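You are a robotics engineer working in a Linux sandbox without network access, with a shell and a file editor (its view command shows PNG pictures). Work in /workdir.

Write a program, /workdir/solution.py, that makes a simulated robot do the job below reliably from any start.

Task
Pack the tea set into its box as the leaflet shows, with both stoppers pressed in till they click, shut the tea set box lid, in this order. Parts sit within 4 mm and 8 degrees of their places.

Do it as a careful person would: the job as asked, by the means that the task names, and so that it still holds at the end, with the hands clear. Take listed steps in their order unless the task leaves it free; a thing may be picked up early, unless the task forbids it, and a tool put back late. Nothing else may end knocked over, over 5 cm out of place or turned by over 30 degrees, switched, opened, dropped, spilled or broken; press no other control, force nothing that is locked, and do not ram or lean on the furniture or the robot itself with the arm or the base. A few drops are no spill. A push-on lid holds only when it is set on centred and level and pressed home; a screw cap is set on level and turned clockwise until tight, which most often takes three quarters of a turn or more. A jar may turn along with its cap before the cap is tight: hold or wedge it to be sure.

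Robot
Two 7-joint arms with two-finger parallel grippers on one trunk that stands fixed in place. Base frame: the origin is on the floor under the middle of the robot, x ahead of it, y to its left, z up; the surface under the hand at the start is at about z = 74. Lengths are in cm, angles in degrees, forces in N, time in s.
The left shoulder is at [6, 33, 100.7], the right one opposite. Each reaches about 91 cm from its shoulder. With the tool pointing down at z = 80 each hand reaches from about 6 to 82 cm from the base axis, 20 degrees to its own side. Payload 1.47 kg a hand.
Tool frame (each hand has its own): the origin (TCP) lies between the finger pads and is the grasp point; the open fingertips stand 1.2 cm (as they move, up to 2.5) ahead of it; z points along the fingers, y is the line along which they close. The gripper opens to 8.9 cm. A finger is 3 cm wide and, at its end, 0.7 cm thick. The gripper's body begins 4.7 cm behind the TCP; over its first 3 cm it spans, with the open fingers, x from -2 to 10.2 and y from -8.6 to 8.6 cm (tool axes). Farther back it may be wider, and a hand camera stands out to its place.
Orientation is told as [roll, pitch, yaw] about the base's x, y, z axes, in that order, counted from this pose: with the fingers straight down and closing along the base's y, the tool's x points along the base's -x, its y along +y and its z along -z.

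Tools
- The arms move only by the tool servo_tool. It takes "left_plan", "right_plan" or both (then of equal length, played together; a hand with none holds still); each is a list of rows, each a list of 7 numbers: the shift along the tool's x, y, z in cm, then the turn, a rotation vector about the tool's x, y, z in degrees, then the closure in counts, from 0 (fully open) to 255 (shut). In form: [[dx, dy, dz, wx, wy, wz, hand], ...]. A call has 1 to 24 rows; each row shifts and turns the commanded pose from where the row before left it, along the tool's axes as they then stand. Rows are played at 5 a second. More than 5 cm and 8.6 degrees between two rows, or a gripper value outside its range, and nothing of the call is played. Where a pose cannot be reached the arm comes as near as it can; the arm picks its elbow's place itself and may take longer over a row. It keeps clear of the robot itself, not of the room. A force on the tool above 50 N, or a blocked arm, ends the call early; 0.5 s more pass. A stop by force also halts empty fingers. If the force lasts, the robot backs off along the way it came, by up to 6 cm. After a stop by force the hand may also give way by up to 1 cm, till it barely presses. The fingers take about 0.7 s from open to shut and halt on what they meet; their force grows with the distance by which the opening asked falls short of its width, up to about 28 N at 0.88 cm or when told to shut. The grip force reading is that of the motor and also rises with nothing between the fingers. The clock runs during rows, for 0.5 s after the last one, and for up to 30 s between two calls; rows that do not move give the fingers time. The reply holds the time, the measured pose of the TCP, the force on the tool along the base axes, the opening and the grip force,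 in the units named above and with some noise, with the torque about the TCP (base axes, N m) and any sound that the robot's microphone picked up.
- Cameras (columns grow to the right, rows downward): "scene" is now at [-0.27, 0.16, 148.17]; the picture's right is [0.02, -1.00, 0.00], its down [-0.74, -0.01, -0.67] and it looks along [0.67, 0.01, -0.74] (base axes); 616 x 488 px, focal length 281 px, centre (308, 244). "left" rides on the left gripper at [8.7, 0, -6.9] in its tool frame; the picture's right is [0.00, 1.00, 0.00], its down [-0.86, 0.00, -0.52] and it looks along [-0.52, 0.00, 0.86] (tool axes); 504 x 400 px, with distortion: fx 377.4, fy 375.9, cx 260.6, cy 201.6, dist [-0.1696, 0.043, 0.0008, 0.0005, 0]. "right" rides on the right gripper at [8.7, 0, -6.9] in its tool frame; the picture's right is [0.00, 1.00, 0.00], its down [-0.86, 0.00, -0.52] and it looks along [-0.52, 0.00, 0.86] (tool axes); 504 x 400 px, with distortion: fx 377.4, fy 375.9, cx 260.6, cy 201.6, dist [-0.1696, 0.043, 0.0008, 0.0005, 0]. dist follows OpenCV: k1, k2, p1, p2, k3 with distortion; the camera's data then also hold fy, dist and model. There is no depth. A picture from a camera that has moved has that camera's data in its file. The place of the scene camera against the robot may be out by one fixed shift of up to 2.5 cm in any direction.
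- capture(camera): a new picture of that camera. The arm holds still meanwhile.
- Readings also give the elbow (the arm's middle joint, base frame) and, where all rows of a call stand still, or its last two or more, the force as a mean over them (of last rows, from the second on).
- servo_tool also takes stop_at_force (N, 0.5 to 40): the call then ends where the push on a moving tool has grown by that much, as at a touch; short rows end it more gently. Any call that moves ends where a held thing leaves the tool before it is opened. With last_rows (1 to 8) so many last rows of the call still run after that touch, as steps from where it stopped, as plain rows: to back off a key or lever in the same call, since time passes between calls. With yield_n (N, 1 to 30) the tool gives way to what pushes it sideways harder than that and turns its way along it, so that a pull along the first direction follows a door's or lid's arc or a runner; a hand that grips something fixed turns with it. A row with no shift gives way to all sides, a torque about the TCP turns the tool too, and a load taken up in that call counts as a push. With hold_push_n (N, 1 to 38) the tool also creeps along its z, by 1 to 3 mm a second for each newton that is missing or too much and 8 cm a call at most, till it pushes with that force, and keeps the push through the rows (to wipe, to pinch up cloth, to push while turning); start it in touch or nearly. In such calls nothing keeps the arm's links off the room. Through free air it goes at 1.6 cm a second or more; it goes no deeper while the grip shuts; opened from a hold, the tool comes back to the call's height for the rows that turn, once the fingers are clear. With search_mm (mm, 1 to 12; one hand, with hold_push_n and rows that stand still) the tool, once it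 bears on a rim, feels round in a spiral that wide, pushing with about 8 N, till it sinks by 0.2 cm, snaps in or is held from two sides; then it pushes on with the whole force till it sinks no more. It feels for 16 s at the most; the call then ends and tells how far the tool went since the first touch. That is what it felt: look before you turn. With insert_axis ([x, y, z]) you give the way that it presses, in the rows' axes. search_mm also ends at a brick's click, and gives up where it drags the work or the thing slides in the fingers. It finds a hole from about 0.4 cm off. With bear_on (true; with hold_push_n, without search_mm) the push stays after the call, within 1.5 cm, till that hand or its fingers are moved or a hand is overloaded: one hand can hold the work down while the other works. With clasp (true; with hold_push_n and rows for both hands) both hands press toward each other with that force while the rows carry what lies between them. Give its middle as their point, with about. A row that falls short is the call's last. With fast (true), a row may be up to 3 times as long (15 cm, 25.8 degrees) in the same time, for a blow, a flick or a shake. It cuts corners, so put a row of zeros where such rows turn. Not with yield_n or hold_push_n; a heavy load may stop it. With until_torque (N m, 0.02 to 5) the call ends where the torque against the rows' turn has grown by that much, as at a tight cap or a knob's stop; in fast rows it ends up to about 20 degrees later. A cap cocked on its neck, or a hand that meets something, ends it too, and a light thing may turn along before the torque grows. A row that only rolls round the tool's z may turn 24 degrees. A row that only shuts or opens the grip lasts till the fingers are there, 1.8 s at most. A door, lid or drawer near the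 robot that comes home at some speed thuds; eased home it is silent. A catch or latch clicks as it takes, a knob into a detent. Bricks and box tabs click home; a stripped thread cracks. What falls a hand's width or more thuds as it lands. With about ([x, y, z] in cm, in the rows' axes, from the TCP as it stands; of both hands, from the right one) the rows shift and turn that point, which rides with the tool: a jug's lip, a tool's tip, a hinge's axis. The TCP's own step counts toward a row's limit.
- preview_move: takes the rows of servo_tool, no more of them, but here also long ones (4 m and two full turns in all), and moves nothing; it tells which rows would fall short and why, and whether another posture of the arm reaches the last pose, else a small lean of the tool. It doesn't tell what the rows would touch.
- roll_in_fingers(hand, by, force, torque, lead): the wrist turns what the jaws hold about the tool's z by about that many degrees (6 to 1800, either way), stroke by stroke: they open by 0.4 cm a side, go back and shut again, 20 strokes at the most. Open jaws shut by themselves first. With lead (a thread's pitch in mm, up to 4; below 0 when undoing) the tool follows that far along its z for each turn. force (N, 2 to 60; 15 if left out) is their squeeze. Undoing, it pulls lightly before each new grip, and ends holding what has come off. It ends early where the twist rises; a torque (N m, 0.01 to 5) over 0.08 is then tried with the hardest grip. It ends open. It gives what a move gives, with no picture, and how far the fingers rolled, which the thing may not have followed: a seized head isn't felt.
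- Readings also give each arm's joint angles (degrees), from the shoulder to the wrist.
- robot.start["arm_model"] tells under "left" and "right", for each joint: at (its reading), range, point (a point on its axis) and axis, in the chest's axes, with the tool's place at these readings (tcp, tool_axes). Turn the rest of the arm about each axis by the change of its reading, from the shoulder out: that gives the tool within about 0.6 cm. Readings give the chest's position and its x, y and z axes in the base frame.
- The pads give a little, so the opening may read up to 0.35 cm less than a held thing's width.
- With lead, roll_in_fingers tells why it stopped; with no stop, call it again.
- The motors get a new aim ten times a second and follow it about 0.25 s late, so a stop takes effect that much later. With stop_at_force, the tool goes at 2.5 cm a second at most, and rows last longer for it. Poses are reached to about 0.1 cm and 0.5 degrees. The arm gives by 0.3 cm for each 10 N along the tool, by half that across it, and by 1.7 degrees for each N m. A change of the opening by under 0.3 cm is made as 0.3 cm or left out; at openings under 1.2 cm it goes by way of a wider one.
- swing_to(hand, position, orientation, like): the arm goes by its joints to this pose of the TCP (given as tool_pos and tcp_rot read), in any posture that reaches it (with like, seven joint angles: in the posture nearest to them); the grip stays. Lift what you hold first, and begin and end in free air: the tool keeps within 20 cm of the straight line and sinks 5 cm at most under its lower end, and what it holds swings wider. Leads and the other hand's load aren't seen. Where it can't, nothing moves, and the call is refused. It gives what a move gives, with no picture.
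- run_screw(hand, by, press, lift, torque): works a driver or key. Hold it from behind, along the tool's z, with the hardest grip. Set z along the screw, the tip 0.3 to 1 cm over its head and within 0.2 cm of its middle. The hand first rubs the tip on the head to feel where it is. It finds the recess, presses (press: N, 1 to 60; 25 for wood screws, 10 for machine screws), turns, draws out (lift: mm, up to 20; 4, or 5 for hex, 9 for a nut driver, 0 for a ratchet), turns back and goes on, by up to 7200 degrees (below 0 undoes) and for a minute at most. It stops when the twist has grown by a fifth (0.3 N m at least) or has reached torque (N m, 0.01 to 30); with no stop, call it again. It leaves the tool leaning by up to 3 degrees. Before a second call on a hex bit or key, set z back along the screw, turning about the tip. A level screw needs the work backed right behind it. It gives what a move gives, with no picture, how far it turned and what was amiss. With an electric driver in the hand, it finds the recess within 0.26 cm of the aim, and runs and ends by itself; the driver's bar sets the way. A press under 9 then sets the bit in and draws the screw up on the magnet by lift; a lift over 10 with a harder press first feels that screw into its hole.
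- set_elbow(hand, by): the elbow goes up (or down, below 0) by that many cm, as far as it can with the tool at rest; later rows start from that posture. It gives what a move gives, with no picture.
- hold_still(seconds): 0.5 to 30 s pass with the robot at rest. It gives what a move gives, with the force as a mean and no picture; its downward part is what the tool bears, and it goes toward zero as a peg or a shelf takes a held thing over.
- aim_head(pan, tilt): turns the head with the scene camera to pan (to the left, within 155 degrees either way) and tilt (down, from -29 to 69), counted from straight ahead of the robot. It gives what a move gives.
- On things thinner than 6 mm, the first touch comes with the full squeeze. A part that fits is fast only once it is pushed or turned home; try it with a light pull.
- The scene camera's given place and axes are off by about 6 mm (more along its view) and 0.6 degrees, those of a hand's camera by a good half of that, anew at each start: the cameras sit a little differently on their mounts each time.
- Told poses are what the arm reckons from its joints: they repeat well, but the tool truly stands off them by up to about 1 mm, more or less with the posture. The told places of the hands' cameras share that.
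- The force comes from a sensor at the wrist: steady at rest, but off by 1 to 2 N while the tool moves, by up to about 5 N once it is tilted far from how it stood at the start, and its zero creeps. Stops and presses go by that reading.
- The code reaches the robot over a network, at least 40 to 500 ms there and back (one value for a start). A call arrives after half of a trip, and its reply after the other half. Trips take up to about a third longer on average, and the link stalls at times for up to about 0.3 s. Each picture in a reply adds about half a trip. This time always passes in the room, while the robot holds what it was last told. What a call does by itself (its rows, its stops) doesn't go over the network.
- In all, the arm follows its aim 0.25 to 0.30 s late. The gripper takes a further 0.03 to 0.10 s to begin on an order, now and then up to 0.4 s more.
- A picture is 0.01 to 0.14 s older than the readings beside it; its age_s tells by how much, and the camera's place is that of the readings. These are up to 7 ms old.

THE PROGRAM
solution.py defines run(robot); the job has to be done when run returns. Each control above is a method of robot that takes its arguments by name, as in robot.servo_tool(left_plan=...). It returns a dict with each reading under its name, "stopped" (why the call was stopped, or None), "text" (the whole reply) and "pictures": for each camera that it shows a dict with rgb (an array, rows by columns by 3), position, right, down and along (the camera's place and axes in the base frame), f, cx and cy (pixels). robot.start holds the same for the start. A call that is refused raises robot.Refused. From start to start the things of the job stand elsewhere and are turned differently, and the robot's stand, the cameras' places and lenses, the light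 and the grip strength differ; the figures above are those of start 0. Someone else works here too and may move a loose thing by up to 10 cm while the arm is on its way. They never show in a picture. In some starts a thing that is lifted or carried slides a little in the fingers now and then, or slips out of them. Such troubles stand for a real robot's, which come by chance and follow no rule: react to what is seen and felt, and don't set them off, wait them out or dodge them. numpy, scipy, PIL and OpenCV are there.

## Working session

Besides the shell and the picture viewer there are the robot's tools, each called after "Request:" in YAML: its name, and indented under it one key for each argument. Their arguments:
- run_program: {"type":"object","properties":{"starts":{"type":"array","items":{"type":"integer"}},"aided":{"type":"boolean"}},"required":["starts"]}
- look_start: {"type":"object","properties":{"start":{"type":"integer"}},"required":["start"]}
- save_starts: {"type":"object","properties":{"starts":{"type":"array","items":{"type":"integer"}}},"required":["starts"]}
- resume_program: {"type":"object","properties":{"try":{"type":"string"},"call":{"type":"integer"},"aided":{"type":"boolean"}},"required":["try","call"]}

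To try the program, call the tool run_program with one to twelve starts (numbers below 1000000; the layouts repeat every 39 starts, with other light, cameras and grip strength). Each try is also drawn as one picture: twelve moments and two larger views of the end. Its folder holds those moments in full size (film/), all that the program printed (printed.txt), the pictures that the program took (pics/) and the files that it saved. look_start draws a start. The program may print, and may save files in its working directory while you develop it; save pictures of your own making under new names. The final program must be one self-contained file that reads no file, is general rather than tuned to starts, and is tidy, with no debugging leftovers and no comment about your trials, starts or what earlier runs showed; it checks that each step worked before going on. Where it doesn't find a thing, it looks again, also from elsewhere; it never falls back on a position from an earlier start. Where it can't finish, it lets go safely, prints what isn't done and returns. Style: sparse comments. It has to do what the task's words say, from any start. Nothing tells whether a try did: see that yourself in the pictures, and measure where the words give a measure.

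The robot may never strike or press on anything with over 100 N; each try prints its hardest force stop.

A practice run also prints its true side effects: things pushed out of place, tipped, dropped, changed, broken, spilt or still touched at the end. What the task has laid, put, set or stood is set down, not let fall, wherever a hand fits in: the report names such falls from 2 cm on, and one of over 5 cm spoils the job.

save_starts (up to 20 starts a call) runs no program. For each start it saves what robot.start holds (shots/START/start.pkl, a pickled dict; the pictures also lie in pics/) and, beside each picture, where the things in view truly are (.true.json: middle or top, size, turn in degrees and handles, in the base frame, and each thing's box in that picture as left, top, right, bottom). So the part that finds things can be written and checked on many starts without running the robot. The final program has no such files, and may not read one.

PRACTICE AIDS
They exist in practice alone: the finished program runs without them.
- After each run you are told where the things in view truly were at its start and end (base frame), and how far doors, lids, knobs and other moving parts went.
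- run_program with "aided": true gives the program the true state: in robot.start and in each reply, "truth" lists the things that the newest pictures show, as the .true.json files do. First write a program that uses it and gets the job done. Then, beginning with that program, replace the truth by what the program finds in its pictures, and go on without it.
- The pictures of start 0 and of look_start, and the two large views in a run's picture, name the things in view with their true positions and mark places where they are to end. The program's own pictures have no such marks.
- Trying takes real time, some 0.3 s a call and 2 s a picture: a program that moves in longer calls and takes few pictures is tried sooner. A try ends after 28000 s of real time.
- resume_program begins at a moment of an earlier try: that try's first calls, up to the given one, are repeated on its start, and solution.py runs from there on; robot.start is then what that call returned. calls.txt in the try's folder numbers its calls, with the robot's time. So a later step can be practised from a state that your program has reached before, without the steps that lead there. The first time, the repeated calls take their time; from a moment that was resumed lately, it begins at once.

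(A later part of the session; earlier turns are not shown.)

```bash
cd /workdir/dev; cat > c41.py <<'EOF'
from ed import *
sub(G, """                self.inspect(self.look(way.arm), part)
            if looks == 0""", """                self.inspect(self.look_past_fingers(way.arm, part), part)
            if looks == 0""")
sub(G, """    def inspect(self, view, part):
""", """    def look_past_fingers(self, arm, part):
        view, gape = self.look(arm), arm.opening
        if likeness(view, part.kind, part.pose)[1] < 0.7 and self.planner.room(arm, arm.state[None], OPEN)[0] > 0.3:
            arm.grip(OPEN)
            view = self.look(arm)
            arm.grip(gape)
        return view

    def inspect(self, view, part):
""")
sub(E, """        return not seat.host or self.filling(host_seat(seat))
""", """        if seat.host:
            return self.filling(host_seat(seat))
        others = [apply(part.pose, UP * part.kind.belly) for part in self.loose() if part.kind is not seat.kind]
        return all(norm((other - self.seat_pose(seat)[:3, 3])[:2]) > seat.radius for other in others)
""")
EOF
python3 c41.py; cd ..; sed -n 1,371p src/a_models.py
```

```text
"""Pack the tea set into its box as the leaflet shows, then shut the lid.

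Units are cm, degrees and N. A tool state is (x, y, z, heading, tilt): the TCP, the compass
direction of the hand's camera side, and how far the fingers swing up toward that side.
"""
import copy
import itertools
from collections import Counter
from contextlib import contextmanager, suppress
from dataclasses import dataclass, field, replace

import cv2
import numpy as np
from scipy import ndimage
from scipy.optimize import minimize
from scipy.sparse.csgraph import dijkstra
from scipy.spatial.transform import Rotation

TABLE, TABLE_DEPTH = 74.0, 70.0
EDGE_DOUBT = 2.5                # by how much the head may misjudge an edge of the table
UP = np.array([0.0, 0.0, 1.0])
DOWN = np.diag([-1.0, 1.0, -1.0])
SIDES = {'left': 1, 'right': -1}
OPEN, HOVER = 8.88, 4.0
SQUEEZE, LEEWAY = 1.0, 1.2      # by how much the fingers shut past a part's width, and open beyond it


class Mishap(Exception):
    """A step did not work out."""


# ---------------------------------------------------------------- geometry

def sin(a):
    return np.sin(np.radians(a))


def cos(a):
    return np.cos(np.radians(a))


def wrap(a, period=360):
    return (a + period / 2) % period - period / 2


def bearing(v):
    return np.degrees(np.arctan2(v[..., 1], v[..., 0]))


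def norm(v):
    return np.linalg.norm(v, axis=-1)


def grid(*axes):
    return np.stack(np.meshgrid(*axes, indexing='ij'), -1).reshape(-1, len(axes)).astype(float)


def frame(position=(0, 0, 0), turn=(0, 0, 0)):
    """4x4 transform from a position and a rotation vector, or a turn about z."""
    T = np.eye(4)
    T[:3, 3] = position
    T[:3, :3] = cv2.Rodrigues(np.radians(UP * turn if np.isscalar(turn) else np.array(turn, float)))[0]
    return T


def apply(T, points):
    return np.asarray(points, float) @ np.swapaxes(T[..., :3, :3], -1, -2) + (
        T[:3, 3] if T.ndim == 2 else T[:, None, :3, 3])


def inverse(T):
    return np.linalg.inv(T)


def twist(T):
    return np.r_[T[:3, 3], Rotation.from_matrix(T[:3, :3]).as_rotvec(degrees=True)]


def yaw_of(T):
    return float(bearing(T[:2, 0]))


def lean_of(T):
    return float(np.degrees(np.arccos(np.clip(T[2, 2], -1, 1))))


def tool_frame(state):
    state = np.asarray(state, float)
    ch, sh, ct, st = cos(state[..., 3]), sin(state[..., 3]), cos(state[..., 4]), sin(state[..., 4])
    T = np.zeros(state.shape[:-1] + (4, 4))
    T[..., :3, 0] = np.stack([ch * ct, sh * ct, st], -1)
    T[..., :3, 1] = np.stack([sh, -ch, 0 * sh], -1)
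    T[..., :3, 2] = np.stack([ch * st, sh * st, -ct], -1)
    T[..., :3, 3] = state[..., :3]
    T[..., 3, 3] = 1
    return T


def shifted(state, by):
    out = np.array(state, float)
    out[..., :3] += by
    return out


def backed_off(state, distance):
    return shifted(state, -distance * tool_frame(state)[..., :3, 2])


def between(a, b, step, turn):
    """States after a up to b, no farther apart than step and turn."""
    d = np.subtract(b, a)
    n = int(np.ceil(max(norm(d[:3]) / step, norm(d[3:]) / turn, 1e-6)))
    return a + np.arange(1, n + 1)[:, None] / n * d


def circle(r, z, n=32, centre=(0, 0)):
    a = np.arange(n) * 360 / n
    return np.c_[centre[0] + r * cos(a), centre[1] + r * sin(a), np.full(n, z)]


def outline(corners, step=None, closed=True):
    """Edge samples (point, tangent) along a polygon whose inside lies to its left."""
    corners = np.array(corners, float)
    if step is None:
        tangent = np.roll(corners, -1, 0) - np.roll(corners, 1, 0) if closed else np.gradient(corners, axis=0)
        return np.stack([corners, tangent / norm(tangent)[:, None]], 1)
    ends = zip(corners, np.roll(corners, -1, 0) if closed else corners[1:])
    return np.array([(a + (b - a) * (i + 0.5) / n, (b - a) / norm(b - a)) for a, b in ends
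                     for n in [int(np.ceil(norm(b - a) / step))] for i in range(n)])


def rectangle(x0, x1, y0, y1, z):
    return np.array([(x0, y0, z), (x1, y0, z), (x1, y1, z), (x0, y1, z)], float)


def cuboid(T, x, y, z):
    """A convex solid as six planes (normal, offset)."""
    normals = np.r_[T[:3, :3].T, -T[:3, :3].T]
    return np.c_[normals, normals @ T[:3, 3] + [x[1], y[1], z[1], -x[0], -y[0], -z[0]]]


# ---------------------------------------------------------------- the things

# Ranges of hue, saturation and brightness (in logs of the channels' ratios), counted from the table's.
ANY = (-999, 999)
GLARE, MIRRORED_BOX = (ANY, (0, 0.13), (0.15, 9)), ((110, 190), (0.1, 0.7), (-1.3, -0.45))
COLOURS = {
    'celadon': [((0, 56), (0.1, 0.4), ANY)],
    'orange': [((124, 152), (0.42, 1.4), ANY)],
    'clay': [((143, 167), (0.14, 0.45), (-1.3, -0.1))],
    'bamboo': [((110, 128), (0.33, 0.78), ANY)],
    'white': [((70, 140), (0.035, 0.17), (-0.25, 9)), GLARE],
    'black': [(ANY, (0, 0.13), (-9, -0.25)), MIRRORED_BOX],
    'gloss': [(ANY, (0, 0.3), (-1.25, -0.3)), MIRRORED_BOX],
    'glare': [GLARE],
    'mesh': [(ANY, (0, 0.11), (-0.5, 9))],
    'leaf': [((50, 115), (0.15, 0.7), ANY), GLARE],
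    'shade': [(ANY, ANY, (-9, -0.2))],
    'hollow': [(ANY, (0, 0.15), (-9, -0.85))],
}
NO_EDGES = np.zeros((0, 2, 3))


@dataclass(eq=False)
class Kind:
    name: str
    colour: str
    profile: list               # (radius, height) from the foot up
    width: float                # between the pads
    tips: float                 # height of the fingertips over the foot
    contact: float              # height at which the pads bear
    heart: tuple                # (radius, height, colour) of a telling patch on top
    rings: list = ()            # (radius, height) of edges inside the silhouette
    marks: np.ndarray = None    # edges that show how it is turned
    period: int = 0             # turn after which it looks the same, 0 if round
    askew: dict = None          # the cost of each allowed heading of the grip against its x axis
    lobes: list = ()            # (x, radius, foot, top) of what stands out from the body
    cloud: np.ndarray = None
    tubes: list = ()

    def __post_init__(self):
        self.r, self.z = np.array(self.profile, float).T
        self.radius, self.height = self.r.max(), self.z.max()
        self.askew = self.askew or dict.fromkeys(range(0, 360, 15), 0)
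        self.round, self.belly = self.cloud is None, self.z[self.r == self.radius].max()
        self.body = np.vstack([circle(r, z, 56) for r, z in self.profile]) if self.round else self.cloud
        # The upright walls of the black glaze mirror the table, so only what lies above them shows.
        self.cloud = self.body[self.body[:, 2] >= self.belly * (self.colour == 'black')]
        self.patch = ('hollow', self.height) if self.heart[2] == 'hollow' else (self.colour, self.cloud[:, 2].mean())
        self.inner = np.concatenate([NO_EDGES] + [outline(circle(r, z)) for r, z in self.rings])
        self.marks = NO_EDGES if self.marks is None else self.marks
        self.columns = np.array([(0, self.radius, 0, self.height), *self.lobes])
        self.hull = np.vstack([circle(r, z, 8, (x, 0)) for x, r, *ends in self.columns for z in ends] + [(0, 0, 0)])
        self.extent = np.abs(self.hull[:, 0]).max()


def pot_tubes():
    """Middle line and radius of the handle and of the spout."""
    a = np.linspace(60, 275, 24)
    handle = np.c_[-4.1 + 1.23 * cos(a), 0 * a, 2.88 + 1.32 * sin(a), 0 * a + 0.42]
    return [handle, np.linspace((3.45, 0, 3.75, 0.78), (3.95, 0, 4.45, 0.36), 5)]


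def pitcher_marks():
    """The outer and the inner edge of the rim, with the lip."""
    a = np.arange(-180, 180, 4)
    ring, (outer, inner) = np.c_[-cos(a), -sin(a)], np.exp(-(a[:, None] / [[[17.7]], [[15.5]]])**2)
    return np.r_[outline(np.c_[ring * (2.62 + 0.49 * outer), 0 * a + 5.12]),
                 outline(np.c_[ring * (2.25 + 0.72 * inner), 5.06 + 0.39 * inner][::-1])]


def pet_marks():
    corners = [(1.42, 0, 2.7), (0.8, 0.46, 2.75), (0.54, 0.54, 2.75), (0.46, 0.8, 2.75)]
    return outline(np.vstack([apply(frame(turn=a), corners) for a in range(0, 360, 90)]), 0.3)


def caddy(colour):
    return Kind(f'{colour} caddy', colour, [(2.0, 0), (2.67, 0.67), (2.77, 1.0), (2.77, 3.3), (2.73, 3.56),
                                            (2.0, 4.5), (2.0, 5.0)], 5.45, 2.7, 3.1,
                (1.3, 5.0, 'hollow' if colour == 'black' else 'shade'), [(1.66, 5.0)])


def stopper(colour):
    return Kind(f'{colour} stopper', colour, [(1.3, 0), (1.55, 0.8), (2.05, 0.82), (2.05, 1.97), (1.98, 2.05),
                                              (1.0, 2.2)], 4.05, 1.05, 1.7,
                (1.0, 2.2, 'gloss' if colour == 'black' else 'glare'))


SIDEWAYS = {a + b: 1.2 * (abs(b) > 30) for a in (0, 180) for b in (-45, -30, 0, 30, 45)}
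POT = Kind('pot', 'celadon', [(1.9, 0), (2.95, 0.57), (3.53, 1.59), (3.65, 2.5), (3.45, 3.33), (3.06, 4.0),
                              (2.14, 4.76)], 7.2, 1.5, 2.55, (1.3, 4.54, 'shade'), [(1.7, 4.54)],
           outline(circle(0.21, 4.55, 10, (4.04, 0))), 360, SIDEWAYS, [(-4.75, 1.0, 1.2, 4.6), (3.4, 1.0, 2.0, 4.8)],
           tubes=pot_tubes())
PITCHER = Kind('pitcher', 'celadon', [(2.04, 0), (2.86, 0.97), (2.91, 1.25), (2.91, 2.53), (2.5, 4.2), (2.61, 5.1),
                                      (2.5, 5.25)], 5.2, 4.2, 4.9, (1.5, 5.07, 'shade'), [(2.25, 5.07)],
               pitcher_marks(), 360, SIDEWAYS)
STRAINER = Kind('strainer', 'celadon', [(1.62, 0), (1.98, 0.95), (2.91, 1.14), (2.97, 2.3), (2.8, 2.43)],
                5.9, 1.2, 2.0, (0.9, 0.94, 'mesh'), [(1.67, 0.94)])
POT_LID = Kind('pot lid', 'celadon', [(1.45, 0), (1.6, 0.65), (2.01, 0.78), (2.02, 0.9), (1.7, 1.2), (0.4, 1.5),
                                      (0.56, 2.15), (0.38, 2.6), (0.1, 2.74)], 1.15, 1.6, 2.15, (1.4, 1.3, 'celadon'), (),
               outline(circle(0.16, 1.33, 8, (1.02, 0))), 360)
CUP = Kind('cup', 'celadon', [(1.3, 0), (2.05, 0.67), (2.26, 1.15), (2.38, 2.4), (2.55, 2.8), (2.45, 2.94)],
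           5.05, 1.95, 2.7, (1.0, 1.5, 'celadon'))
PET = Kind('tea pet', 'orange', [(1.36, 0), (1.84, 0.35), (2.0, 0.6), (2.03, 1.3), (1.95, 1.95), (1.83, 2.19),
                                 (1.1, 2.44)], 4.0, 1.05, 1.45, (0.55, 2.75, 'leaf'), (), pet_marks(), 90)
REST = Kind('lid rest', 'clay', [(1.57, 0), (1.66, 0.3), (1.68, 0.6), (1.4, 1.6), (1.58, 2.48), (1.52, 2.58)],
            3.1, 1.4, 2.3, (0.7, 2.6, 'clay'))
SCOOP = Kind('scoop', 'bamboo', [(1.5, 0), (1.5, 1.5)], 3.0, 0.65, 1.25, (0.8, 0.5, 'bamboo'),
             period=180, askew={0: 0, 180: 0}, lobes=[(x, 1.7, 0, 1.5) for x in (-4.4, -2.2, 2.2, 4.4)],
             cloud=np.array([(x, 1.5 * cos(a), 1.5 - 1.5 * sin(a)) for x in (-5.5, 5.5) for a in range(0, 181, 15)]))
WHITE_CADDY, BLACK_CADDY = caddy('white'), caddy('black')
STOPPERS = WHITE_STOPPER, BLACK_STOPPER = stopper('white'), stopper('black')
# Leans at which a part that has fallen may come to rest, besides upright and upside down.
SIDE_RESTS = {WHITE_CADDY: [90], BLACK_CADDY: [90], PITCHER: [96], REST: [92], PET: [98], POT_LID: [134],
              WHITE_STOPPER: [47, 90], BLACK_STOPPER: [47, 90]}
FAINT = {BLACK_CADDY: 1.35, BLACK_STOPPER: 1.12, POT: 1.15}    # makes up for edges that hardly show

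# The box: origin on the table under its middle, y toward the hinge.
HALF_X, HALF_Y, RIM, FOAM = 18.2, 11.2, 3.7, 3.38
LID_DEPTH, LID_WALL, LID_OPEN = 4.5, 0.45, 108
LEAFLET = np.array([(-21, -9.65, 0), (21, -9.65, 0), (21, 5.7, 26.5), (-21, 5.7, 26.5)])     # its printed face


@dataclass(eq=False)
class Seat:
    kind: Kind
    at: tuple                   # of the part's foot, in the box or on its host
    radius: float = 0           # of the pocket
    host: Kind = None


SEATS = [Seat(WHITE_CADDY, (13.7, 6, 0.8), 2.865), Seat(BLACK_CADDY, (-13.7, 6, 0.8), 2.865),
         Seat(PITCHER, (6.1, 6, 0.8), 3.03), Seat(POT, (-3, 6, 0.8), 3.785),
         Seat(WHITE_STOPPER, (0, 0, 4.2), host=WHITE_CADDY), Seat(BLACK_STOPPER, (0, 0, 4.2), host=BLACK_CADDY),
         Seat(STRAINER, (0, 0, 4.2), host=PITCHER), Seat(POT_LID, (0, 0, 3.85), host=POT),
         Seat(REST, (12, -0.9, 2.2), 1.82), Seat(SCOOP, (0.5, -1.3, 2.8)), Seat(PET, (-12, -0.9, 2.2), 2.16),
         *[Seat(CUP, (5.85 * (i - 2.5), -7.1, 1.9), 2.48) for i in range(6)]]
KINDS = list(dict.fromkeys(seat.kind for seat in SEATS))


def host_seat(seat):
    return next(other for other in SEATS if other.kind is seat.host)


def box_edges():
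    pockets = np.concatenate([outline(circle(s.radius, FOAM, 40, s.at)) for s in SEATS if s.radius])
    slot = (np.abs(pockets[:, 0, 0] + 3) < 4) & (np.abs(pockets[:, 0, 1] - 6) < 1.5)
    return np.r_[pockets[~slot], outline(rectangle(-5.14, 6.14, -2.94, 0.34, FOAM), 0.4),
                 outline([(-6.9, 7.05, FOAM), (-9.1, 7.05, FOAM), (-9.1, 4.95, FOAM), (-6.9, 4.95, FOAM)], 0.4, False)]


BOX_EDGES = box_edges()
WALL_EDGES = outline(rectangle(0.4 - HALF_X, HALF_X - 0.4, 0.4 - HALF_Y, HALF_Y - 0.4, FOAM)[::-1], 1.0)
LID_EDGES = np.concatenate([outline([(-HALF_X, 2 * HALF_Y, z), (HALF_X, 2 * HALF_Y, z)], 0.6, False) for z in (0, LID_DEPTH)])


def lid_frame(box, angle):
    """Origin on the hinge, y away from it along the lid, z out through the lid's top."""
    return box @ frame((0, HALF_Y, RIM), (-angle, 0, 0)) @ frame(turn=180)


@dataclass
class Handle:
    """A place at which the lid can be pinched, along its hinge."""
    point: tuple
    width: float
    places: tuple               # where across the pad the point may lie
    follows: bool               # whether the hand should turn with the lid, or let it pivot in the fingers

    @property
    def gape(self):
        return self.width + 1.6


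TAB = Handle((0, 23.55, 0.3), 3.2, (-1.2, -0.95, -0.5, 0, 0.5, 0.95), False)
LID_SIDES = [Handle((x * (HALF_X - LID_WALL / 2), y, 0.9), LID_WALL, (0,), True) for x in (1, -1) for y in (9, 12, 15, 19)]


@dataclass(eq=False)
class Part:
    kind: Kind
    pose: np.ndarray
    votes: dict = field(default_factory=dict)
    trust: float = 0            # how sure it is that it stands there
    weight: float = 0           # how well its place was seen
    turn_weight: float = 0      # how well its turn was seen
    seat: Seat = None

    @property
    def sure(self):
        return self.trust > 0.5 or self.seat is not None

    @property
    def turn_seen(self):
        return self.turn_weight > 2.7 or not len(self.kind.marks)

    @property
    def at(self):
        return self.pose[:3, 3]

    @property
    def toppled(self):
        return lean_of(self.pose) > 12

    @property
    def width(self):
        return 2 * self.kind.radius if self.toppled else self.kind.width

    @property
    def gape(self):
        return min(self.width + LEEWAY, OPEN)

    def crowded_from(self, place):
        return norm(place - self.at) < self.kind.extent + 9

    def turn_to(self, yaw, weight):
        """Take in a sighting of its turn: one that agrees is averaged in, a clearer one replaces it."""
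        turn = wrap(yaw - yaw_of(self.pose), self.kind.period)
        if abs(turn) < 8 and weight > 0:
            turn *= weight**2 / (weight**2 + self.turn_weight**2)
        elif weight <= self.turn_weight:
            return
        self.pose, self.turn_weight = self.pose @ frame(turn=turn), max(weight, self.turn_weight)

    def columns(self):
        """The room that it takes up, as upright cylinders (middle of the top, radius)."""
        if not self.toppled:
            return [(apply(self.pose, (x, 0, top)), r) for x, r, _, top in self.kind.columns]
        points = apply(self.pose, self.kind.body)
        top = np.r_[points[:, :2].mean(0), points[:, 2].max()]
        return [(top, norm((points - top)[:, :2]).max())]
```

```bash
cd /workdir; sh dev/build.sh; tail -60 solution.py; cat dev/fin.py; cat dev/sumrun.py
```

```text
    globals()[name] = w
for _n in ('fit', 'fit_part', 'find_pockets'): _wrap(_n)
_judge = judge
def judge(view, guesses):
    o = _judge(view, guesses)
    if sys._getframe(1).f_code.co_name == 'inspect': _say('    judge', [(v.kind.name, round(float(v.score), 2), round(float(v.shown), 2), (v.pose - guesses[0][1])[:2, 3].round(2).tolist()) for v in o])
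    return o
_print = print
class _Abort(BaseException): pass
_LIMIT = dict(pics=150, prints=10)
_NP = [0]
def print(*a):
    if sys.exc_info()[0] not in (None, Mishap): _say(traceback.format_exc()); _print('BUG', traceback.format_exc()[-250:])
    _say('!!', *a); _print('[%d]' % _P.robot.n, *a); _NP[0] += 1
    if _NP[0] == _LIMIT['prints']: _LIMIT['pics'] = 0; raise _Abort
def _true(part):
    tr = _P.robot.truth; box = [t for t in tr if t['name'] == 'tea set box']; key = part.kind.name.split()[-1]
    ts = [t for t in tr if t['name'].endswith(key)]
    if not ts: return None
    t = min(ts, key=lambda t: norm(np.array(t['centre']) - apply(part.pose, (0, 0, part.kind.height / 2))))
    ref = _P.world.seat_pose(part.seat) if part.seat else part.pose
    be = np.r_[np.array(box[0]['centre'][:2]) - _P.world.box[:2, 3], 0] if box else np.zeros(3)
    d = (np.array(t['centre']) - be * bool(part.seat) - apply(ref, (-0.75 * (part.kind is POT), 0, part.kind.height / 2))) @ ref[:3, :3]
    return None if norm(d) > 3 else ('true', d.round(2).tolist(), 'yaw', round(wrap(t['yaw'] - yaw_of(ref), part.kind.period or 1e-9)), 'tilt', t.get('tilt'), 'box', be[:2].round(2).tolist())
def _meth(cls, name, show):
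    f = getattr(cls, name)
    def w(self, *a, **k):
        r = f(self, *a, **k); _say('  ##', name, show(self, a, r)); return r
    setattr(cls, name, w)
_meth(Packer, 'calibrate', lambda s, a, r: (a[0].eye, a[0].balance, s.world.box[:3, 3], round(yaw_of(s.world.box), 2)))
_meth(World, 'note', lambda s, a, r: 'missing ' + ','.join(k.name for k in s.missing().elements()) + ' | extra ' + ','.join(k.name for k in (Counter(p.kind for p in s.parts) - Counter(q.kind for q in SEATS)).elements()))
_meth(Packer, 'reach_for', lambda s, a, r: (a[0].kind.name, a[0].at, round(yaw_of(a[0].pose)), r.arm.side, r.take, r.put, r.short, _true(a[0])))
_meth(Packer, 'feel_down', lambda s, a, r: (r, round(a[0].state[2] - a[1][2], 2)))
_meth(Packer, 'check_box', lambda s, a, r: (s.world.angle, s.world.box[:2, 3], yaw_of(s.world.box)))
_meth(Packer, 'seek', lambda s, a, r: (a[1].kind.name, a[1].at, [(t['name'], t['centre'], t.get('tilt')) for t in s.robot.truth if t.get('tilt', 0) > 3 or norm(np.array(t['centre'][:2]) - a[1].at[:2]) < 6]))
_meth(World, 'fit_fallen', lambda s, a, r: 'any_way_up %s %s match %.2f lean %.0f dir %.0f %s from %s views %d' % (a[1].name, s.on_table(a[2]), r[1], lean_of(r[0]), bearing(r[0][:3, 2]), apply(r[0], UP * a[1].height / 2), a[2], len(a[0])))
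_meth(Packer, 'sits_well', lambda s, a, r: (a[1].kind.name, bool(r), twist(inverse(s.world.seat_pose(a[1].seat)) @ a[1].pose), _true(a[1])))
_Packer = Packer
def Packer(robot):
    global _P
    _P = _Packer(robot); return _P
_run0 = run
def run(robot):
    t0 = time.process_time()
    try: _run0(_Robot(robot))
    except _Abort: _print('aborted')
    except Exception: _print(traceback.format_exc()[-350:]); _say(traceback.format_exc())
    finally:
        open('trace.txt', 'w').write('\n'.join(_TXT)); pickle.dump(_PICS, open('pics.pkl', 'wb'))
        np.savez_compressed('map.npz', seen=_P.world.seen, bare=_P.world.bare, clutter=_P.world.clutter)
        _print('calls', _P.robot.n, 'pics', len(_PICS), 'cpu %.0f' % (time.process_time() - t0))
_fl = follow_lid
def follow_lid(view, box, angle, span):
    r = _fl(view, box, angle, span); _say('  ## follow_lid', angle, r, box[:2, 3], round(yaw_of(box), 1)); return r
_rec = _Packer.recover
def _recover(self, arm):
    try: return _rec(self, arm)
    except Exception as e:
        _say('!! in recover', traceback.format_exc()[-600:]); _print('in recover:', repr(e)[:100]); raise
_Packer.recover = _recover
# last known true state of each packed part against its seat, from the truth beside the pictures
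from pics import *
import os,sys
NAMES={'celadon pot':POT,'celadon pot lid':POT_LID,'celadon pitcher':PITCHER,'celadon strainer':STRAINER,'small caddy':WHITE_CADDY,'celadon cup':CUP,'clay tea pet':PET,'clay lid rest':REST,'bamboo scoop':SCOOP,'caddy stopper':WHITE_STOPPER}
BIAS={PET:0.15,SCOOP:-0.08,POT_LID:-0.08}
for run in sorted(glob.glob('/workdir/runs/%s*/pics.pkl'%sys.argv[1]),key=lambda d:int(d.split('start')[1].split('/')[0])):
    P=pickle.load(open(run,'rb'));last={};w=World()
    for i,p in enumerate(P):
        b=[t for t in p['truth'] if t['name']=='tea set box']
        if not b: continue
        w.box=frame([*b[0]['centre'][:2],74],yaw_of(p['box']))
        for t in p['truth']:
            k=NAMES.get(t['name'])
            if k is None: continue
            for j,s in enumerate(SEATS):
                if s.kind.profile==k.profile:
                    T=w.seat_pose(s);d=(np.array(t['centre'])-apply(T,(-0.75*(k is POT),0,k.height/2+BIAS.get(k,0))))@T[:3,:3]
                    if norm(d)<1.5: last[j]=(i,d,round(wrap(t['yaw']-yaw_of(T),k.period or 1e-9)),t.get('tilt'))
    bad=['%s@%d %s y%d t%s'%(SEATS[j].kind.name,i,d.round(2),y,t) for j,(i,d,y,t) in last.items() if norm(d)>0.3 or abs(y)>4 or t>3]
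    print(run.split('/')[-2],len(P),'unseen',[SEATS[j].kind.name for j in range(17) if j not in last],'worst %.2f'%max([norm(v[1]) for v in last.values()] or [0]),' | '.join(bad))
import sys,glob,re,ast,numpy as np
for d in sorted(glob.glob('/workdir/runs/%s*/trace.txt'%sys.argv[1]),key=lambda d:int(d.split('start')[1].split('/')[0])):
    L=open(d).read().split('\n');n=0;out=[];kind=''
    for l in L:
        m=re.match(r'(\d+) ',l)
        if m: n=int(m[1])
        if '## reach_for' in l: kind=l.split("'")[1]
        if l.startswith('!!') and 'is packed' not in l: out.append('%d%s'%(n,l[1:70].replace('Setback: the ','')))
        if '## feel_down (array' in l: out.append('%d rim %s'%(n,kind))
        if 'left the tool' in l: out.append('%d LEFT TOOL'%n)
        elif re.search('stopped',l) and 'as much as was asked' not in l and m: out.append('%d STOP %s'%(n,l[l.index('stopped'):][:70]))
        if 'heard: thud' in l: out.append('%d thud'%n)
        m=re.search(r"## sits_well \('(.*?)', (\w+).*\('true', (\[.*?\]), 'yaw', (\S+), 'tilt', (\S+),",l)
        if m:
            e=np.array(ast.literal_eval(m[3]))
            if np.linalg.norm(e)>0.3 or abs(int(m[4]))>4 or int(m[5])>3 or m[2]=='False': out.append('%d sit %s %s %s y%s t%s'%(n,m[1],m[2],m[3],m[4],m[5]))
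    s=int(d.split('start')[1].split('/')[0]);print('%d(%d) %d calls:'%(s,s%39,n),' | '.join(out))
```

Request:
run_program:
  starts: [192,177,179,194,195,196,197,198,199,200]
  aided: true

```text
start 192: the program ran to its end; ended at 605 s after 385 calls; force stops 0; side effects: none; picture: runs/058_start192/film.png
truly, at the start (base frame, cm): tea set box middle [60.0, 14.0, 75.8], turned -90.0 degrees; celadon pot middle [66.9, 42.0, 76.4], turned -113.0 degrees; celadon pot lid middle [84.8, 33.4, 75.4], turned -131.0 degrees; celadon pitcher middle [70.0, -32.2, 76.6], turned 79.0 degrees; celadon strainer middle [73.1, -10.9, 75.2], turned 176.0 degrees; small caddy middle [61.8, 53.6, 76.5], turned -74.0 degrees; small caddy middle [65.9, -19.8, 76.5], turned 108.0 degrees; celadon cup middle [50.5, 52.4, 75.5], turned 96.0 degrees; celadon cup middle [40.9, 27.1, 75.5], turned -136.0 degrees; celadon cup middle [55.3, 42.0, 75.5], turned -93.0 degrees; celadon cup middle [54.8, -33.9, 75.5], turned -74.0 degrees; celadon cup middle [43.6, -31.5, 75.5], turned 135.0 degrees; celadon cup middle [41.0, 9.6, 75.5], turned 128.0 degrees; clay tea pet middle [44.1, 50.9, 75.4], turned -3.0 degrees; clay lid rest middle [57.9, -26.3, 75.3], turned -80.0 degrees; bamboo scoop middle [51.6, -14.9, 74.7], turned -118.0 degrees
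truly, at the end (base frame, cm): tea set box middle [60.0, 14.0, 75.8], turned -90.0 degrees; celadon pot middle [66.1, 17.5, 77.2], turned -86.0 degrees; celadon pot lid middle [84.8, 33.4, 75.4], turned -131.0 degrees; celadon pitcher middle [66.1, 8.0, 77.4], turned -94.0 degrees; celadon strainer middle [66.3, 7.8, 80.2], turned -166.0 degrees; small caddy middle [66.2, 27.7, 77.3], turned -103.0 degrees; small caddy middle [66.1, 0.4, 77.3], turned 138.0 degrees; celadon cup middle [53.0, 16.9, 77.4], turned 110.0 degrees; celadon cup middle [53.0, 11.1, 77.4], turned -136.0 degrees; celadon cup middle [53.0, 28.6, 77.4], turned -107.0 degrees; celadon cup middle [52.9, -0.6, 77.4], turned -74.0 degrees; celadon cup middle [53.0, 5.2, 77.4], turned 135.0 degrees; celadon cup middle [53.0, 22.9, 77.4], turned -157.0 degrees; clay tea pet middle [59.2, 26.1, 77.6], turned 0.0 degrees; clay lid rest middle [59.2, 2.0, 77.5], turned -49.0 degrees; bamboo scoop middle [58.7, 13.5, 77.5], turned -90.0 degrees
truly, parts that move: tea set box lid turns from 0 (shut) to 108 (open) degrees: 108 at the start, 108 to 108 on the way, 108 at the end
[177] Setback: the pot lid is not where it was seen
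[183] Setback: the pot lid is not where it was seen
[191] Setback: the pot lid is not where it was seen
[198] Setback: the pot lid is not where it was seen
[206] Setback: the pot lid is not where it was seen
[212] Setback: the pot lid is not where it was seen
[218] Setback: the pot lid is not where it was seen
[370] Setback: the pot lid is not where it was seen
[378] Setback: the pot lid is not where it was seen
[384] Setback: the pot lid is not where it was seen
aborted
calls 385 pics 88 cpu 54

start 177: the program ran to its end; ended at 639 s after 388 calls; force stops 0; side effects: none; picture: runs/058_start177/film.png
truly, at the start (base frame, cm): tea set box middle [46.8, 7.6, 75.8], turned -88.0 degrees; celadon pot middle [68.0, 38.8, 76.4], turned -157.0 degrees; celadon pot lid middle [49.0, 34.3, 75.4], turned 96.0 degrees; celadon pitcher middle [64.1, -17.7, 76.6], turned 35.0 degrees; celadon strainer middle [60.5, -27.2, 75.2], turned 103.0 degrees; small caddy middle [25.7, 24.1, 76.5], turned 61.0 degrees; small caddy middle [58.0, -39.8, 76.5], turned 117.0 degrees; celadon cup middle [56.4, 32.6, 75.5], turned 164.0 degrees; celadon cup middle [28.5, -4.0, 75.5], turned -64.0 degrees; celadon cup middle [44.2, -31.4, 75.5], turned -65.0 degrees; celadon cup middle [30.3, -39.2, 75.5], turned 47.0 degrees; celadon cup middle [51.3, -19.8, 75.5], turned 112.0 degrees; clay tea pet middle [32.9, 32.9, 75.4], turned -65.0 degrees; clay lid rest middle [42.8, -21.9, 75.3], turned 81.0 degrees; bamboo scoop middle [44.7, -40.1, 74.7], turned 16.0 degrees; caddy stopper middle [42.8, 43.2, 75.1], turned 92.0 degrees
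truly, at the end (base frame, cm): tea set box middle [46.8, 7.6, 75.8], turned -88.0 degrees; celadon pot middle [52.7, 11.3, 77.2], turned -84.0 degrees; celadon pot lid middle [52.9, 10.7, 80.0], turned -87.0 degrees; celadon pitcher middle [53.1, 1.7, 77.4], turned -86.0 degrees; celadon strainer middle [53.2, 1.7, 80.2], turned 91.0 degrees; small caddy middle [52.2, 21.6, 77.3], turned 78.0 degrees; small caddy middle [53.5, -5.8, 77.3], turned 119.0 degrees; celadon cup middle [39.5, 16.1, 77.4], turned 166.0 degrees; celadon cup middle [39.2, 22.0, 77.4], turned -31.0 degrees; celadon cup middle [39.9, 4.4, 77.4], turned -59.0 degrees; celadon cup middle [40.1, -1.4, 77.4], turned 35.0 degrees; celadon cup middle [39.7, 10.2, 77.4], turned 99.0 degrees; clay tea pet middle [45.6, 19.6, 77.7], turned -89.0 degrees; bamboo scoop middle [45.6, 7.0, 77.5], turned 92.0 degrees; caddy stopper middle [52.2, 21.6, 80.1], turned 93.0 degrees; caddy stopper middle [53.5, -5.8, 80.1], turned 64.0 degrees
[388] The tea set is packed and the lid is shut.
calls 388 pics 82 cpu 47

start 179: the program ran to its end; ended at 678 s after 451 calls; force stops 0; side effects: none; picture: runs/058_start179/film.png
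truly, at the start (base frame, cm): tea set box middle [45.4, 9.2, 75.8], turned -89.0 degrees; celadon pot middle [65.2, 44.0, 76.4], turned -42.0 degrees; celadon pot lid middle [41.8, 44.2, 75.4], turned -95.0 degrees; celadon strainer middle [39.0, -38.6, 75.2], turned 82.0 degrees; small caddy middle [51.3, 41.1, 76.5], turned 87.0 degrees; small caddy middle [65.0, -10.2, 76.5], turned 14.0 degrees; celadon cup middle [40.7, 35.4, 75.5], turned -80.0 degrees; celadon cup middle [28.8, 30.3, 75.5], turned 153.0 degrees; celadon cup middle [29.6, -2.2, 75.5], turned -2.0 degrees; celadon cup middle [41.8, -17.8, 75.5], turned 68.0 degrees; celadon cup middle [51.4, -35.2, 75.5], turned -92.0 degrees; clay tea pet middle [32.9, 47.9, 75.4], turned -165.0 degrees; clay lid rest middle [40.9, -26.7, 75.3], turned 114.0 degrees; bamboo scoop middle [56.1, -27.7, 74.7], turned -168.0 degrees; caddy stopper middle [28.1, 20.0, 75.1], turned -46.0 degrees; caddy stopper middle [53.7, -17.7, 75.1], turned -75.0 degrees
truly, at the end (base frame, cm): tea set box middle [45.6, 9.1, 75.8], turned -89.0 degrees; celadon pot middle [51.5, 12.9, 77.2], turned -89.0 degrees; celadon pot lid middle [51.5, 12.2, 80.0], turned -90.0 degrees; celadon pitcher middle [51.6, 3.1, 77.4], turned -90.0 degrees; celadon strainer middle [51.7, 3.0, 80.2], turned 82.0 degrees; small caddy middle [51.3, 22.8, 77.3], turned 82.0 degrees; small caddy middle [51.8, -4.7, 77.3], turned 16.0 degrees; celadon cup middle [38.6, 6.1, 77.4], turned 124.0 degrees; celadon cup middle [38.4, 17.9, 77.4], turned 73.0 degrees; celadon cup middle [38.5, 12.0, 77.4], turned 68.0 degrees; celadon cup middle [38.5, 0.3, 77.4], turned -92.0 degrees; bamboo scoop middle [44.3, 8.6, 77.5], turned -89.0 degrees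; caddy stopper middle [51.3, 22.8, 80.1], turned -46.0 degrees; caddy stopper middle [51.8, -4.7, 80.1], turned -74.0 degrees; tea set box lid middle [45.6, 9.1, 81.1], turned to -0.0 degrees (shut 0.0, open 108.0); cup box middle [35.5, -49.5, 76.2], turned -87.0 degrees
truly, parts that move: tea set box lid turns from 0 (shut) to 108 (open) degrees: -0 at the start, -0 to -0 on the way, -0 at the end
[159] Setback: the pitcher is not where it was seen
[449] The tea set is packed and the lid is shut.
calls 449 pics 88 cpu 69

start 194: the program ran to its end; ended at 1021 s after 521 calls; force stops 0; side effects: none; picture: runs/058_start194/film.png
truly, at the start (base frame, cm): tea set box middle [58.8, -8.5, 75.8], turned -89.0 degrees; celadon pot middle [68.4, 30.4, 76.4], turned -36.0 degrees; celadon pot lid middle [75.2, 12.1, 75.4], turned 118.0 degrees; celadon pitcher middle [42.5, -43.4, 76.6], turned -142.0 degrees; celadon strainer middle [73.4, -43.5, 75.2], turned 7.0 degrees; small caddy middle [57.7, 29.8, 76.5], turned 93.0 degrees; small caddy middle [50.3, -34.2, 76.5], turned 87.0 degrees; celadon cup middle [51.6, 15.8, 75.5], turned 14.0 degrees; celadon cup middle [72.2, 19.4, 75.5], turned 168.0 degrees; celadon cup middle [39.7, -0.1, 75.5], turned -66.0 degrees; celadon cup middle [60.7, -37.0, 75.5], turned 134.0 degrees; celadon cup middle [40.1, -12.8, 75.5], turned 60.0 degrees; celadon cup middle [66.9, -53.6, 75.5], turned 102.0 degrees; clay tea pet middle [41.4, 31.7, 75.4], turned 90.0 degrees; clay lid rest middle [57.1, -50.0, 75.3], turned -107.0 degrees; bamboo scoop middle [74.2, -31.7, 74.7], turned -93.0 degrees
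truly, at the end (base frame, cm): tea set box middle [58.9, -8.5, 75.8], turned -89.0 degrees; celadon pot middle [68.4, 30.4, 76.4], turned -36.0 degrees; celadon pot lid middle [55.1, 24.1, 75.4], turned -89.0 degrees; celadon pitcher middle [42.5, -43.4, 76.6], turned -142.0 degrees; celadon strainer middle [73.4, -43.5, 75.2], turned 7.0 degrees; small caddy middle [46.3, 32.1, 76.6], turned -28.0 degrees; small caddy middle [65.2, -22.1, 77.3], turned 88.0 degrees; celadon cup middle [51.6, 15.8, 75.5], turned 14.0 degrees; celadon cup middle [72.2, 19.4, 75.5], turned 168.0 degrees; celadon cup middle [39.7, -0.1, 75.5], turned -66.0 degrees; celadon cup middle [60.7, -37.0, 75.5], turned 134.0 degrees; celadon cup middle [40.1, -12.8, 75.5], turned 60.0 degrees; celadon cup middle [66.9, -53.6, 75.5], turned 102.0 degrees; clay tea pet middle [41.2, 31.7, 75.4], turned 91.0 degrees; clay lid rest middle [57.1, -50.0, 75.3], turned -107.0 degrees; bamboo scoop middle [51.1, -36.9, 74.7], turned -89.0 degrees
[63] Setback: lifting the black caddy was stopped: stopped in row 5 (left hand): the held thing left the tool; the commanded pose is now the measured one
[353] Setback: no black caddy was found
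aborted
calls 521 pics 150 cpu 119

start 195: the program ran to its end; ended at 739 s after 418 calls; force stops 0; side effects: none; picture: runs/058_start195/film.png
truly, at the start (base frame, cm): tea set box middle [56.5, 5.6, 75.8], turned -88.0 degrees; celadon pot middle [64.1, 32.8, 76.4], turned -117.0 degrees; celadon pitcher middle [69.2, -37.2, 76.6], turned 175.0 degrees; celadon strainer middle [40.4, -30.1, 75.2], turned 56.0 degrees; small caddy middle [83.7, 30.9, 76.5], turned 15.0 degrees; small caddy middle [57.8, -36.2, 76.5], turned 163.0 degrees; celadon cup middle [47.7, 43.6, 75.5], turned 175.0 degrees; celadon cup middle [52.0, 29.8, 75.5], turned -87.0 degrees; celadon cup middle [43.2, 30.6, 75.5], turned 148.0 degrees; celadon cup middle [38.8, -10.7, 75.5], turned 126.0 degrees; celadon cup middle [55.6, -19.6, 75.5], turned 71.0 degrees; celadon cup middle [43.1, -20.7, 75.5], turned -48.0 degrees; clay tea pet middle [39.6, 21.5, 75.4], turned 4.0 degrees; clay lid rest middle [43.4, -39.1, 75.3], turned -105.0 degrees; bamboo scoop middle [68.6, -21.6, 74.7], turned -62.0 degrees; caddy stopper middle [40.4, 41.1, 75.1], turned 120.0 degrees
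truly, at the end (base frame, cm): tea set box middle [56.5, 5.7, 75.8], turned -88.0 degrees; tea set box lid middle [56.5, 5.7, 81.1], turned to -0.0 degrees (shut 0.0, open 108.0); cup box middle [45.5, -54.5, 76.2], turned -87.0 degrees
truly, parts that move: tea set box lid turns from 0 (shut) to 108 (open) degrees: -0 at the start, -0 to -0 on the way, -0 at the end
[418] The tea set is packed and the lid is shut.
calls 418 pics 79 cpu 55

start 196: the program ran to its end; ended at 672 s after 398 calls; force stops 0; side effects: none; picture: runs/058_start196/film.png
truly, at the start (base frame, cm): tea set box middle [45.1, -5.3, 75.8], turned -90.0 degrees; celadon pot middle [64.2, 17.1, 76.4], turned 40.0 degrees; celadon pot lid middle [50.9, 24.6, 75.4], turned -2.0 degrees; celadon pitcher middle [51.0, -31.0, 76.6], turned -63.0 degrees; celadon strainer middle [62.3, -32.1, 75.2], turned 54.0 degrees; small caddy middle [31.8, 21.4, 76.5], turned -128.0 degrees; small caddy middle [42.3, -52.3, 76.5], turned 105.0 degrees; celadon cup middle [28.5, -1.1, 75.5], turned -75.0 degrees; celadon cup middle [42.4, 21.4, 75.5], turned -2.0 degrees; celadon cup middle [33.2, 30.4, 75.5], turned -120.0 degrees; celadon cup middle [49.5, -41.4, 75.5], turned 59.0 degrees; celadon cup middle [36.7, -31.0, 75.5], turned 76.0 degrees; celadon cup middle [31.7, -40.0, 75.5], turned 31.0 degrees; clay tea pet middle [67.0, 30.4, 75.4], turned -111.0 degrees; clay lid rest middle [53.6, -49.8, 75.3], turned 173.0 degrees; bamboo scoop middle [62.4, -49.2, 74.7], turned -71.0 degrees
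truly, at the end (base frame, cm): tea set box middle [45.1, -5.4, 75.8], turned -90.0 degrees; celadon pot middle [51.1, -1.9, 77.2], turned -93.0 degrees; celadon pitcher middle [51.1, -11.5, 77.4], turned -90.0 degrees; celadon cup middle [38.3, 9.3, 77.4], turned -75.0 degrees; celadon cup middle [38.1, 3.4, 77.4], turned 0.0 degrees; celadon cup middle [38.1, -2.4, 77.4], turned -135.0 degrees; clay tea pet middle [44.3, 6.6, 77.6], turned -89.0 degrees; clay lid rest middle [44.1, -17.5, 77.5], turned 174.0 degrees; bamboo scoop middle [43.9, -5.8, 77.5], turned -90.0 degrees; tea set box lid middle [45.1, -5.4, 81.1], turned to -0.0 degrees (shut 0.0, open 108.0); cup box middle [35.5, -64.5, 76.2], turned -87.0 degrees; tea brick middle [45.0, -64.5, 75.3], turned -87.0 degrees
truly, parts that move: tea set box lid turns from 0 (shut) to 108 (open) degrees: -0 at the start, -0 to -0 on the way, -0 at the end
[195] Setback: the pot lid is not where it was seen
[398] The tea set is packed and the lid is shut.
calls 398 pics 84 cpu 47

start 197: the program ran to its end; ended at 571 s after 361 calls; force stops 0; side effects: none; picture: runs/058_start197/film.png
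truly, at the start (base frame, cm): tea set box middle [46.8, -1.5, 75.8], turned -91.0 degrees; celadon pot middle [65.6, 35.8, 76.4], turned 66.0 degrees; celadon pot lid middle [45.3, 22.4, 75.4], turned -139.0 degrees; celadon pitcher middle [50.4, -27.3, 76.6], turned 12.0 degrees; celadon strainer middle [54.6, -38.3, 75.2], turned -61.0 degrees; small caddy middle [47.2, 30.1, 76.5], turned 95.0 degrees; small caddy middle [39.3, -27.6, 76.5], turned 48.0 degrees; celadon cup middle [64.5, 23.0, 75.5], turned 77.0 degrees; celadon cup middle [34.2, 27.4, 75.5], turned 54.0 degrees; celadon cup middle [29.5, 11.0, 75.5], turned 42.0 degrees; celadon cup middle [29.7, -14.4, 75.5], turned 92.0 degrees; celadon cup middle [40.1, -47.5, 75.5], turned -106.0 degrees; celadon cup middle [44.5, -38.2, 75.5], turned 66.0 degrees; clay tea pet middle [31.6, 35.9, 75.4], turned 138.0 degrees; clay lid rest middle [33.3, -39.2, 75.3], turned -125.0 degrees; bamboo scoop middle [62.5, -32.8, 74.7], turned -91.0 degrees
truly, at the end (base frame, cm): tea set box middle [46.8, -1.5, 75.8], turned -91.0 degrees; small caddy middle [52.7, -15.3, 77.3], turned 46.0 degrees; celadon cup middle [39.5, -15.9, 77.4], turned 105.0 degrees; celadon cup middle [39.6, -10.2, 77.4], turned -76.0 degrees; clay lid rest middle [45.8, -13.5, 77.5], turned -125.0 degrees; tea set box lid middle [46.8, -1.5, 81.1], turned to -0.0 degrees (shut 0.0, open 108.0); cup box middle [35.5, -59.5, 76.2], turned -87.0 degrees; tea brick middle [45.0, -59.5, 75.3], turned -87.0 degrees
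truly, parts that move: tea set box lid turns from 0 (shut) to 108 (open) degrees: -0 at the start, -0 to -0 on the way, -0 at the end
[361] The tea set is packed and the lid is shut.
calls 361 pics 72 cpu 42

start 198: the program ran to its end; ended at 784 s after 424 calls; force stops 0; side effects: none; picture: runs/058_start198/film.png
truly, at the start (base frame, cm): tea set box middle [70.0, 4.5, 75.8], turned -94.0 degrees; celadon pot middle [86.0, 35.2, 76.4], turned -88.0 degrees; celadon pot lid middle [68.9, 29.1, 75.4], turned -174.0 degrees; celadon pitcher middle [72.2, -20.6, 76.6], turned 83.0 degrees; celadon strainer middle [78.0, -40.3, 75.2], turned -128.0 degrees; small caddy middle [74.1, 38.5, 76.5], turned -108.0 degrees; small caddy middle [51.4, -30.0, 76.5], turned -132.0 degrees; celadon cup middle [51.5, 43.2, 75.5], turned 24.0 degrees; celadon cup middle [75.5, 30.0, 75.5], turned 177.0 degrees; celadon cup middle [48.0, 27.4, 75.5], turned 100.0 degrees; celadon cup middle [55.6, -20.2, 75.5], turned 75.0 degrees; celadon cup middle [73.2, -29.4, 75.5], turned -53.0 degrees; celadon cup middle [61.8, -34.0, 75.5], turned 179.0 degrees; clay tea pet middle [64.6, 42.2, 75.4], turned 24.0 degrees; clay lid rest middle [52.8, -40.8, 75.3], turned 54.0 degrees; bamboo scoop middle [81.9, -28.5, 74.7], turned -92.0 degrees
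truly, at the end (base frame, cm): tea set box middle [70.0, 4.5, 75.8], turned -94.0 degrees; celadon pot middle [76.3, 7.5, 77.2], turned -95.0 degrees; celadon pot lid middle [76.2, 7.0, 80.0], turned -95.0 degrees; celadon pitcher middle [75.5, -2.0, 77.4], turned -93.0 degrees; celadon strainer middle [75.6, -2.0, 80.2], turned -117.0 degrees; small caddy middle [77.0, 17.7, 77.3], turned -118.0 degrees; small caddy middle [74.9, -9.6, 77.3], turned -106.0 degrees; celadon cup middle [63.1, 7.9, 77.4], turned 168.0 degrees; celadon cup middle [63.6, 13.9, 77.4], turned 67.0 degrees; celadon cup middle [62.3, -3.7, 77.4], turned 71.0 degrees; celadon cup middle [62.7, 2.0, 77.4], turned -110.0 degrees; bamboo scoop middle [68.7, 4.1, 77.5], turned -94.0 degrees; caddy stopper middle [77.0, 17.7, 80.1], turned 92.0 degrees; caddy stopper middle [74.9, -9.6, 80.1], turned 130.0 degrees; tea set box lid middle [69.9, 4.5, 81.1], turned to -0.0 degrees (shut 0.0, open 108.0)
truly, parts that move: tea set box lid turns from 0 (shut) to 108 (open) degrees: -0 at the start, -0 to -0 on the way, -0 at the end
[71] Setback: lifting the black caddy was stopped: stopped in row 5 (left hand): the held thing left the tool; the commanded pose is now the measured one
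[153] Setback: the white stopper is not where it was seen
[424] The tea set is packed and the lid is shut.
calls 424 pics 86 cpu 45

start 199: the program ran to its end; ended at 725 s after 398 calls; force stops 0; side effects: none; picture: runs/058_start199/film.png
truly, at the start (base frame, cm): tea set box middle [66.1, -5.8, 75.8], turned -91.0 degrees; celadon pot middle [86.5, 33.0, 76.4], turned -74.0 degrees; celadon pot lid middle [78.0, 18.8, 75.4], turned 164.0 degrees; celadon pitcher middle [70.7, -31.9, 76.6], turned -111.0 degrees; celadon strainer middle [71.8, -51.6, 75.2], turned 21.0 degrees; small caddy middle [61.6, 36.6, 76.5], turned -82.0 degrees; small caddy middle [68.7, -41.6, 76.5], turned 152.0 degrees; celadon cup middle [50.6, 20.1, 75.5], turned 129.0 degrees; celadon cup middle [61.9, 28.9, 75.5], turned 85.0 degrees; celadon cup middle [50.3, 29.5, 75.5], turned 12.0 degrees; celadon cup middle [49.2, -3.6, 75.5], turned 33.0 degrees; celadon cup middle [58.0, -30.0, 75.5], turned 86.0 degrees; celadon cup middle [49.4, -49.2, 75.5], turned 125.0 degrees; clay tea pet middle [77.4, 30.3, 75.4], turned -179.0 degrees; clay lid rest middle [61.3, -51.6, 75.3], turned 86.0 degrees; bamboo scoop middle [81.5, -42.0, 74.7], turned 108.0 degrees
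truly, at the end (base frame, cm): tea set box middle [66.1, -5.8, 75.8], turned -91.0 degrees; celadon pot middle [72.2, -2.1, 77.2], turned -89.0 degrees; celadon pitcher middle [72.1, -12.0, 77.4], turned -92.0 degrees; celadon strainer middle [72.2, -12.0, 80.2], turned 35.0 degrees; small caddy middle [72.0, -19.6, 77.3], turned -179.0 degrees; celadon cup middle [59.1, -8.7, 77.4], turned 83.0 degrees; celadon cup middle [59.2, -2.8, 77.4], turned 26.0 degrees; celadon cup middle [58.9, -14.5, 77.4], turned 85.0 degrees; clay lid rest middle [65.1, -17.8, 77.5], turned 85.0 degrees; bamboo scoop middle [64.8, -6.2, 77.5], turned 90.0 degrees; caddy stopper middle [72.0, -19.6, 80.1], turned 108.0 degrees; tea set box lid middle [66.1, -5.8, 81.1], turned to -0.0 degrees (shut 0.0, open 108.0)
truly, parts that move: tea set box lid turns from 0 (shut) to 108 (open) degrees: -0 at the start, -0 to -0 on the way, -0 at the end
[398] The tea set is packed and the lid is shut.
calls 398 pics 84 cpu 42

start 200: the program ran to its end; ended at 671 s after 405 calls; force stops 0; side effects: none; picture: runs/058_start200/film.png
truly, at the start (base frame, cm): tea set box middle [63.7, 9.3, 75.8], turned -91.0 degrees; celadon pot middle [79.8, 41.4, 76.4], turned -126.0 degrees; celadon pot lid middle [43.9, 35.8, 75.4], turned 92.0 degrees; celadon pitcher middle [67.2, -13.9, 76.6], turned 102.0 degrees; celadon strainer middle [74.9, -33.6, 75.2], turned 123.0 degrees; small caddy middle [65.9, 44.6, 76.5], turned 85.0 degrees; small caddy middle [64.2, -24.4, 76.5], turned 19.0 degrees; celadon cup middle [52.2, 32.3, 75.5], turned 93.0 degrees; celadon cup middle [54.4, 44.6, 75.5], turned 101.0 degrees; celadon cup middle [68.7, 35.9, 75.5],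 turned 51.0 degrees; celadon cup middle [58.9, -14.1, 75.5], turned 85.0 degrees; celadon cup middle [42.0, -28.4, 75.5], turned 12.0 degrees; celadon cup middle [50.5, -21.4, 75.5], turned -152.0 degrees; clay tea pet middle [46.4, 44.2, 75.4], turned -99.0 degrees; clay lid rest middle [59.2, -37.1, 75.3], turned -30.0 degrees; bamboo scoop middle [76.3, -16.6, 74.7], turned 103.0 degrees
truly, at the end (base frame, cm): tea set box middle [63.7, 9.3, 75.8], turned -91.0 degrees; celadon pot middle [69.7, 12.7, 77.2], turned -92.0 degrees; celadon pot lid middle [69.8, 12.1, 80.0], turned -91.0 degrees; celadon pitcher middle [69.6, 3.0, 77.4], turned -91.0 degrees; celadon strainer middle [69.6, 3.1, 80.2], turned 59.0 degrees; small caddy middle [69.9, 22.8, 77.3], turned 52.0 degrees; small caddy middle [69.3, -4.5, 77.3], turned 47.0 degrees; celadon cup middle [56.8, 18.2, 77.4], turned 92.0 degrees; celadon cup middle [56.7, 12.4, 77.4], turned 50.0 degrees; celadon cup middle [56.3, 0.8, 77.4], turned 83.0 degrees; celadon cup middle [56.5, 6.5, 77.4], turned -154.0 degrees; bamboo scoop middle [62.5, 8.8, 77.5], turned 89.0 degrees; caddy stopper middle [69.9, 22.8, 80.1], turned 22.0 degrees; caddy stopper middle [69.3, -4.5, 80.1], turned -168.0 degrees; tea set box lid middle [63.7, 9.3, 81.1], turned to -0.0 degrees (shut 0.0, open 108.0); cup box middle [50.5, -49.5, 76.2], turned -87.0 degrees
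truly, parts that move: tea set box lid turns from 0 (shut) to 108 (open) degrees: -0 at the start, -0 to -0 on the way, -0 at the end
[62] Setback: the black caddy is not where it was seen
[172] Setback: the right hand did not arrive: stopped (right hand): the held thing left the tool; the commanded pose is now the measured one
[405] The tea set is packed and the lid is shut.
calls 405 pics 82 cpu 47
```

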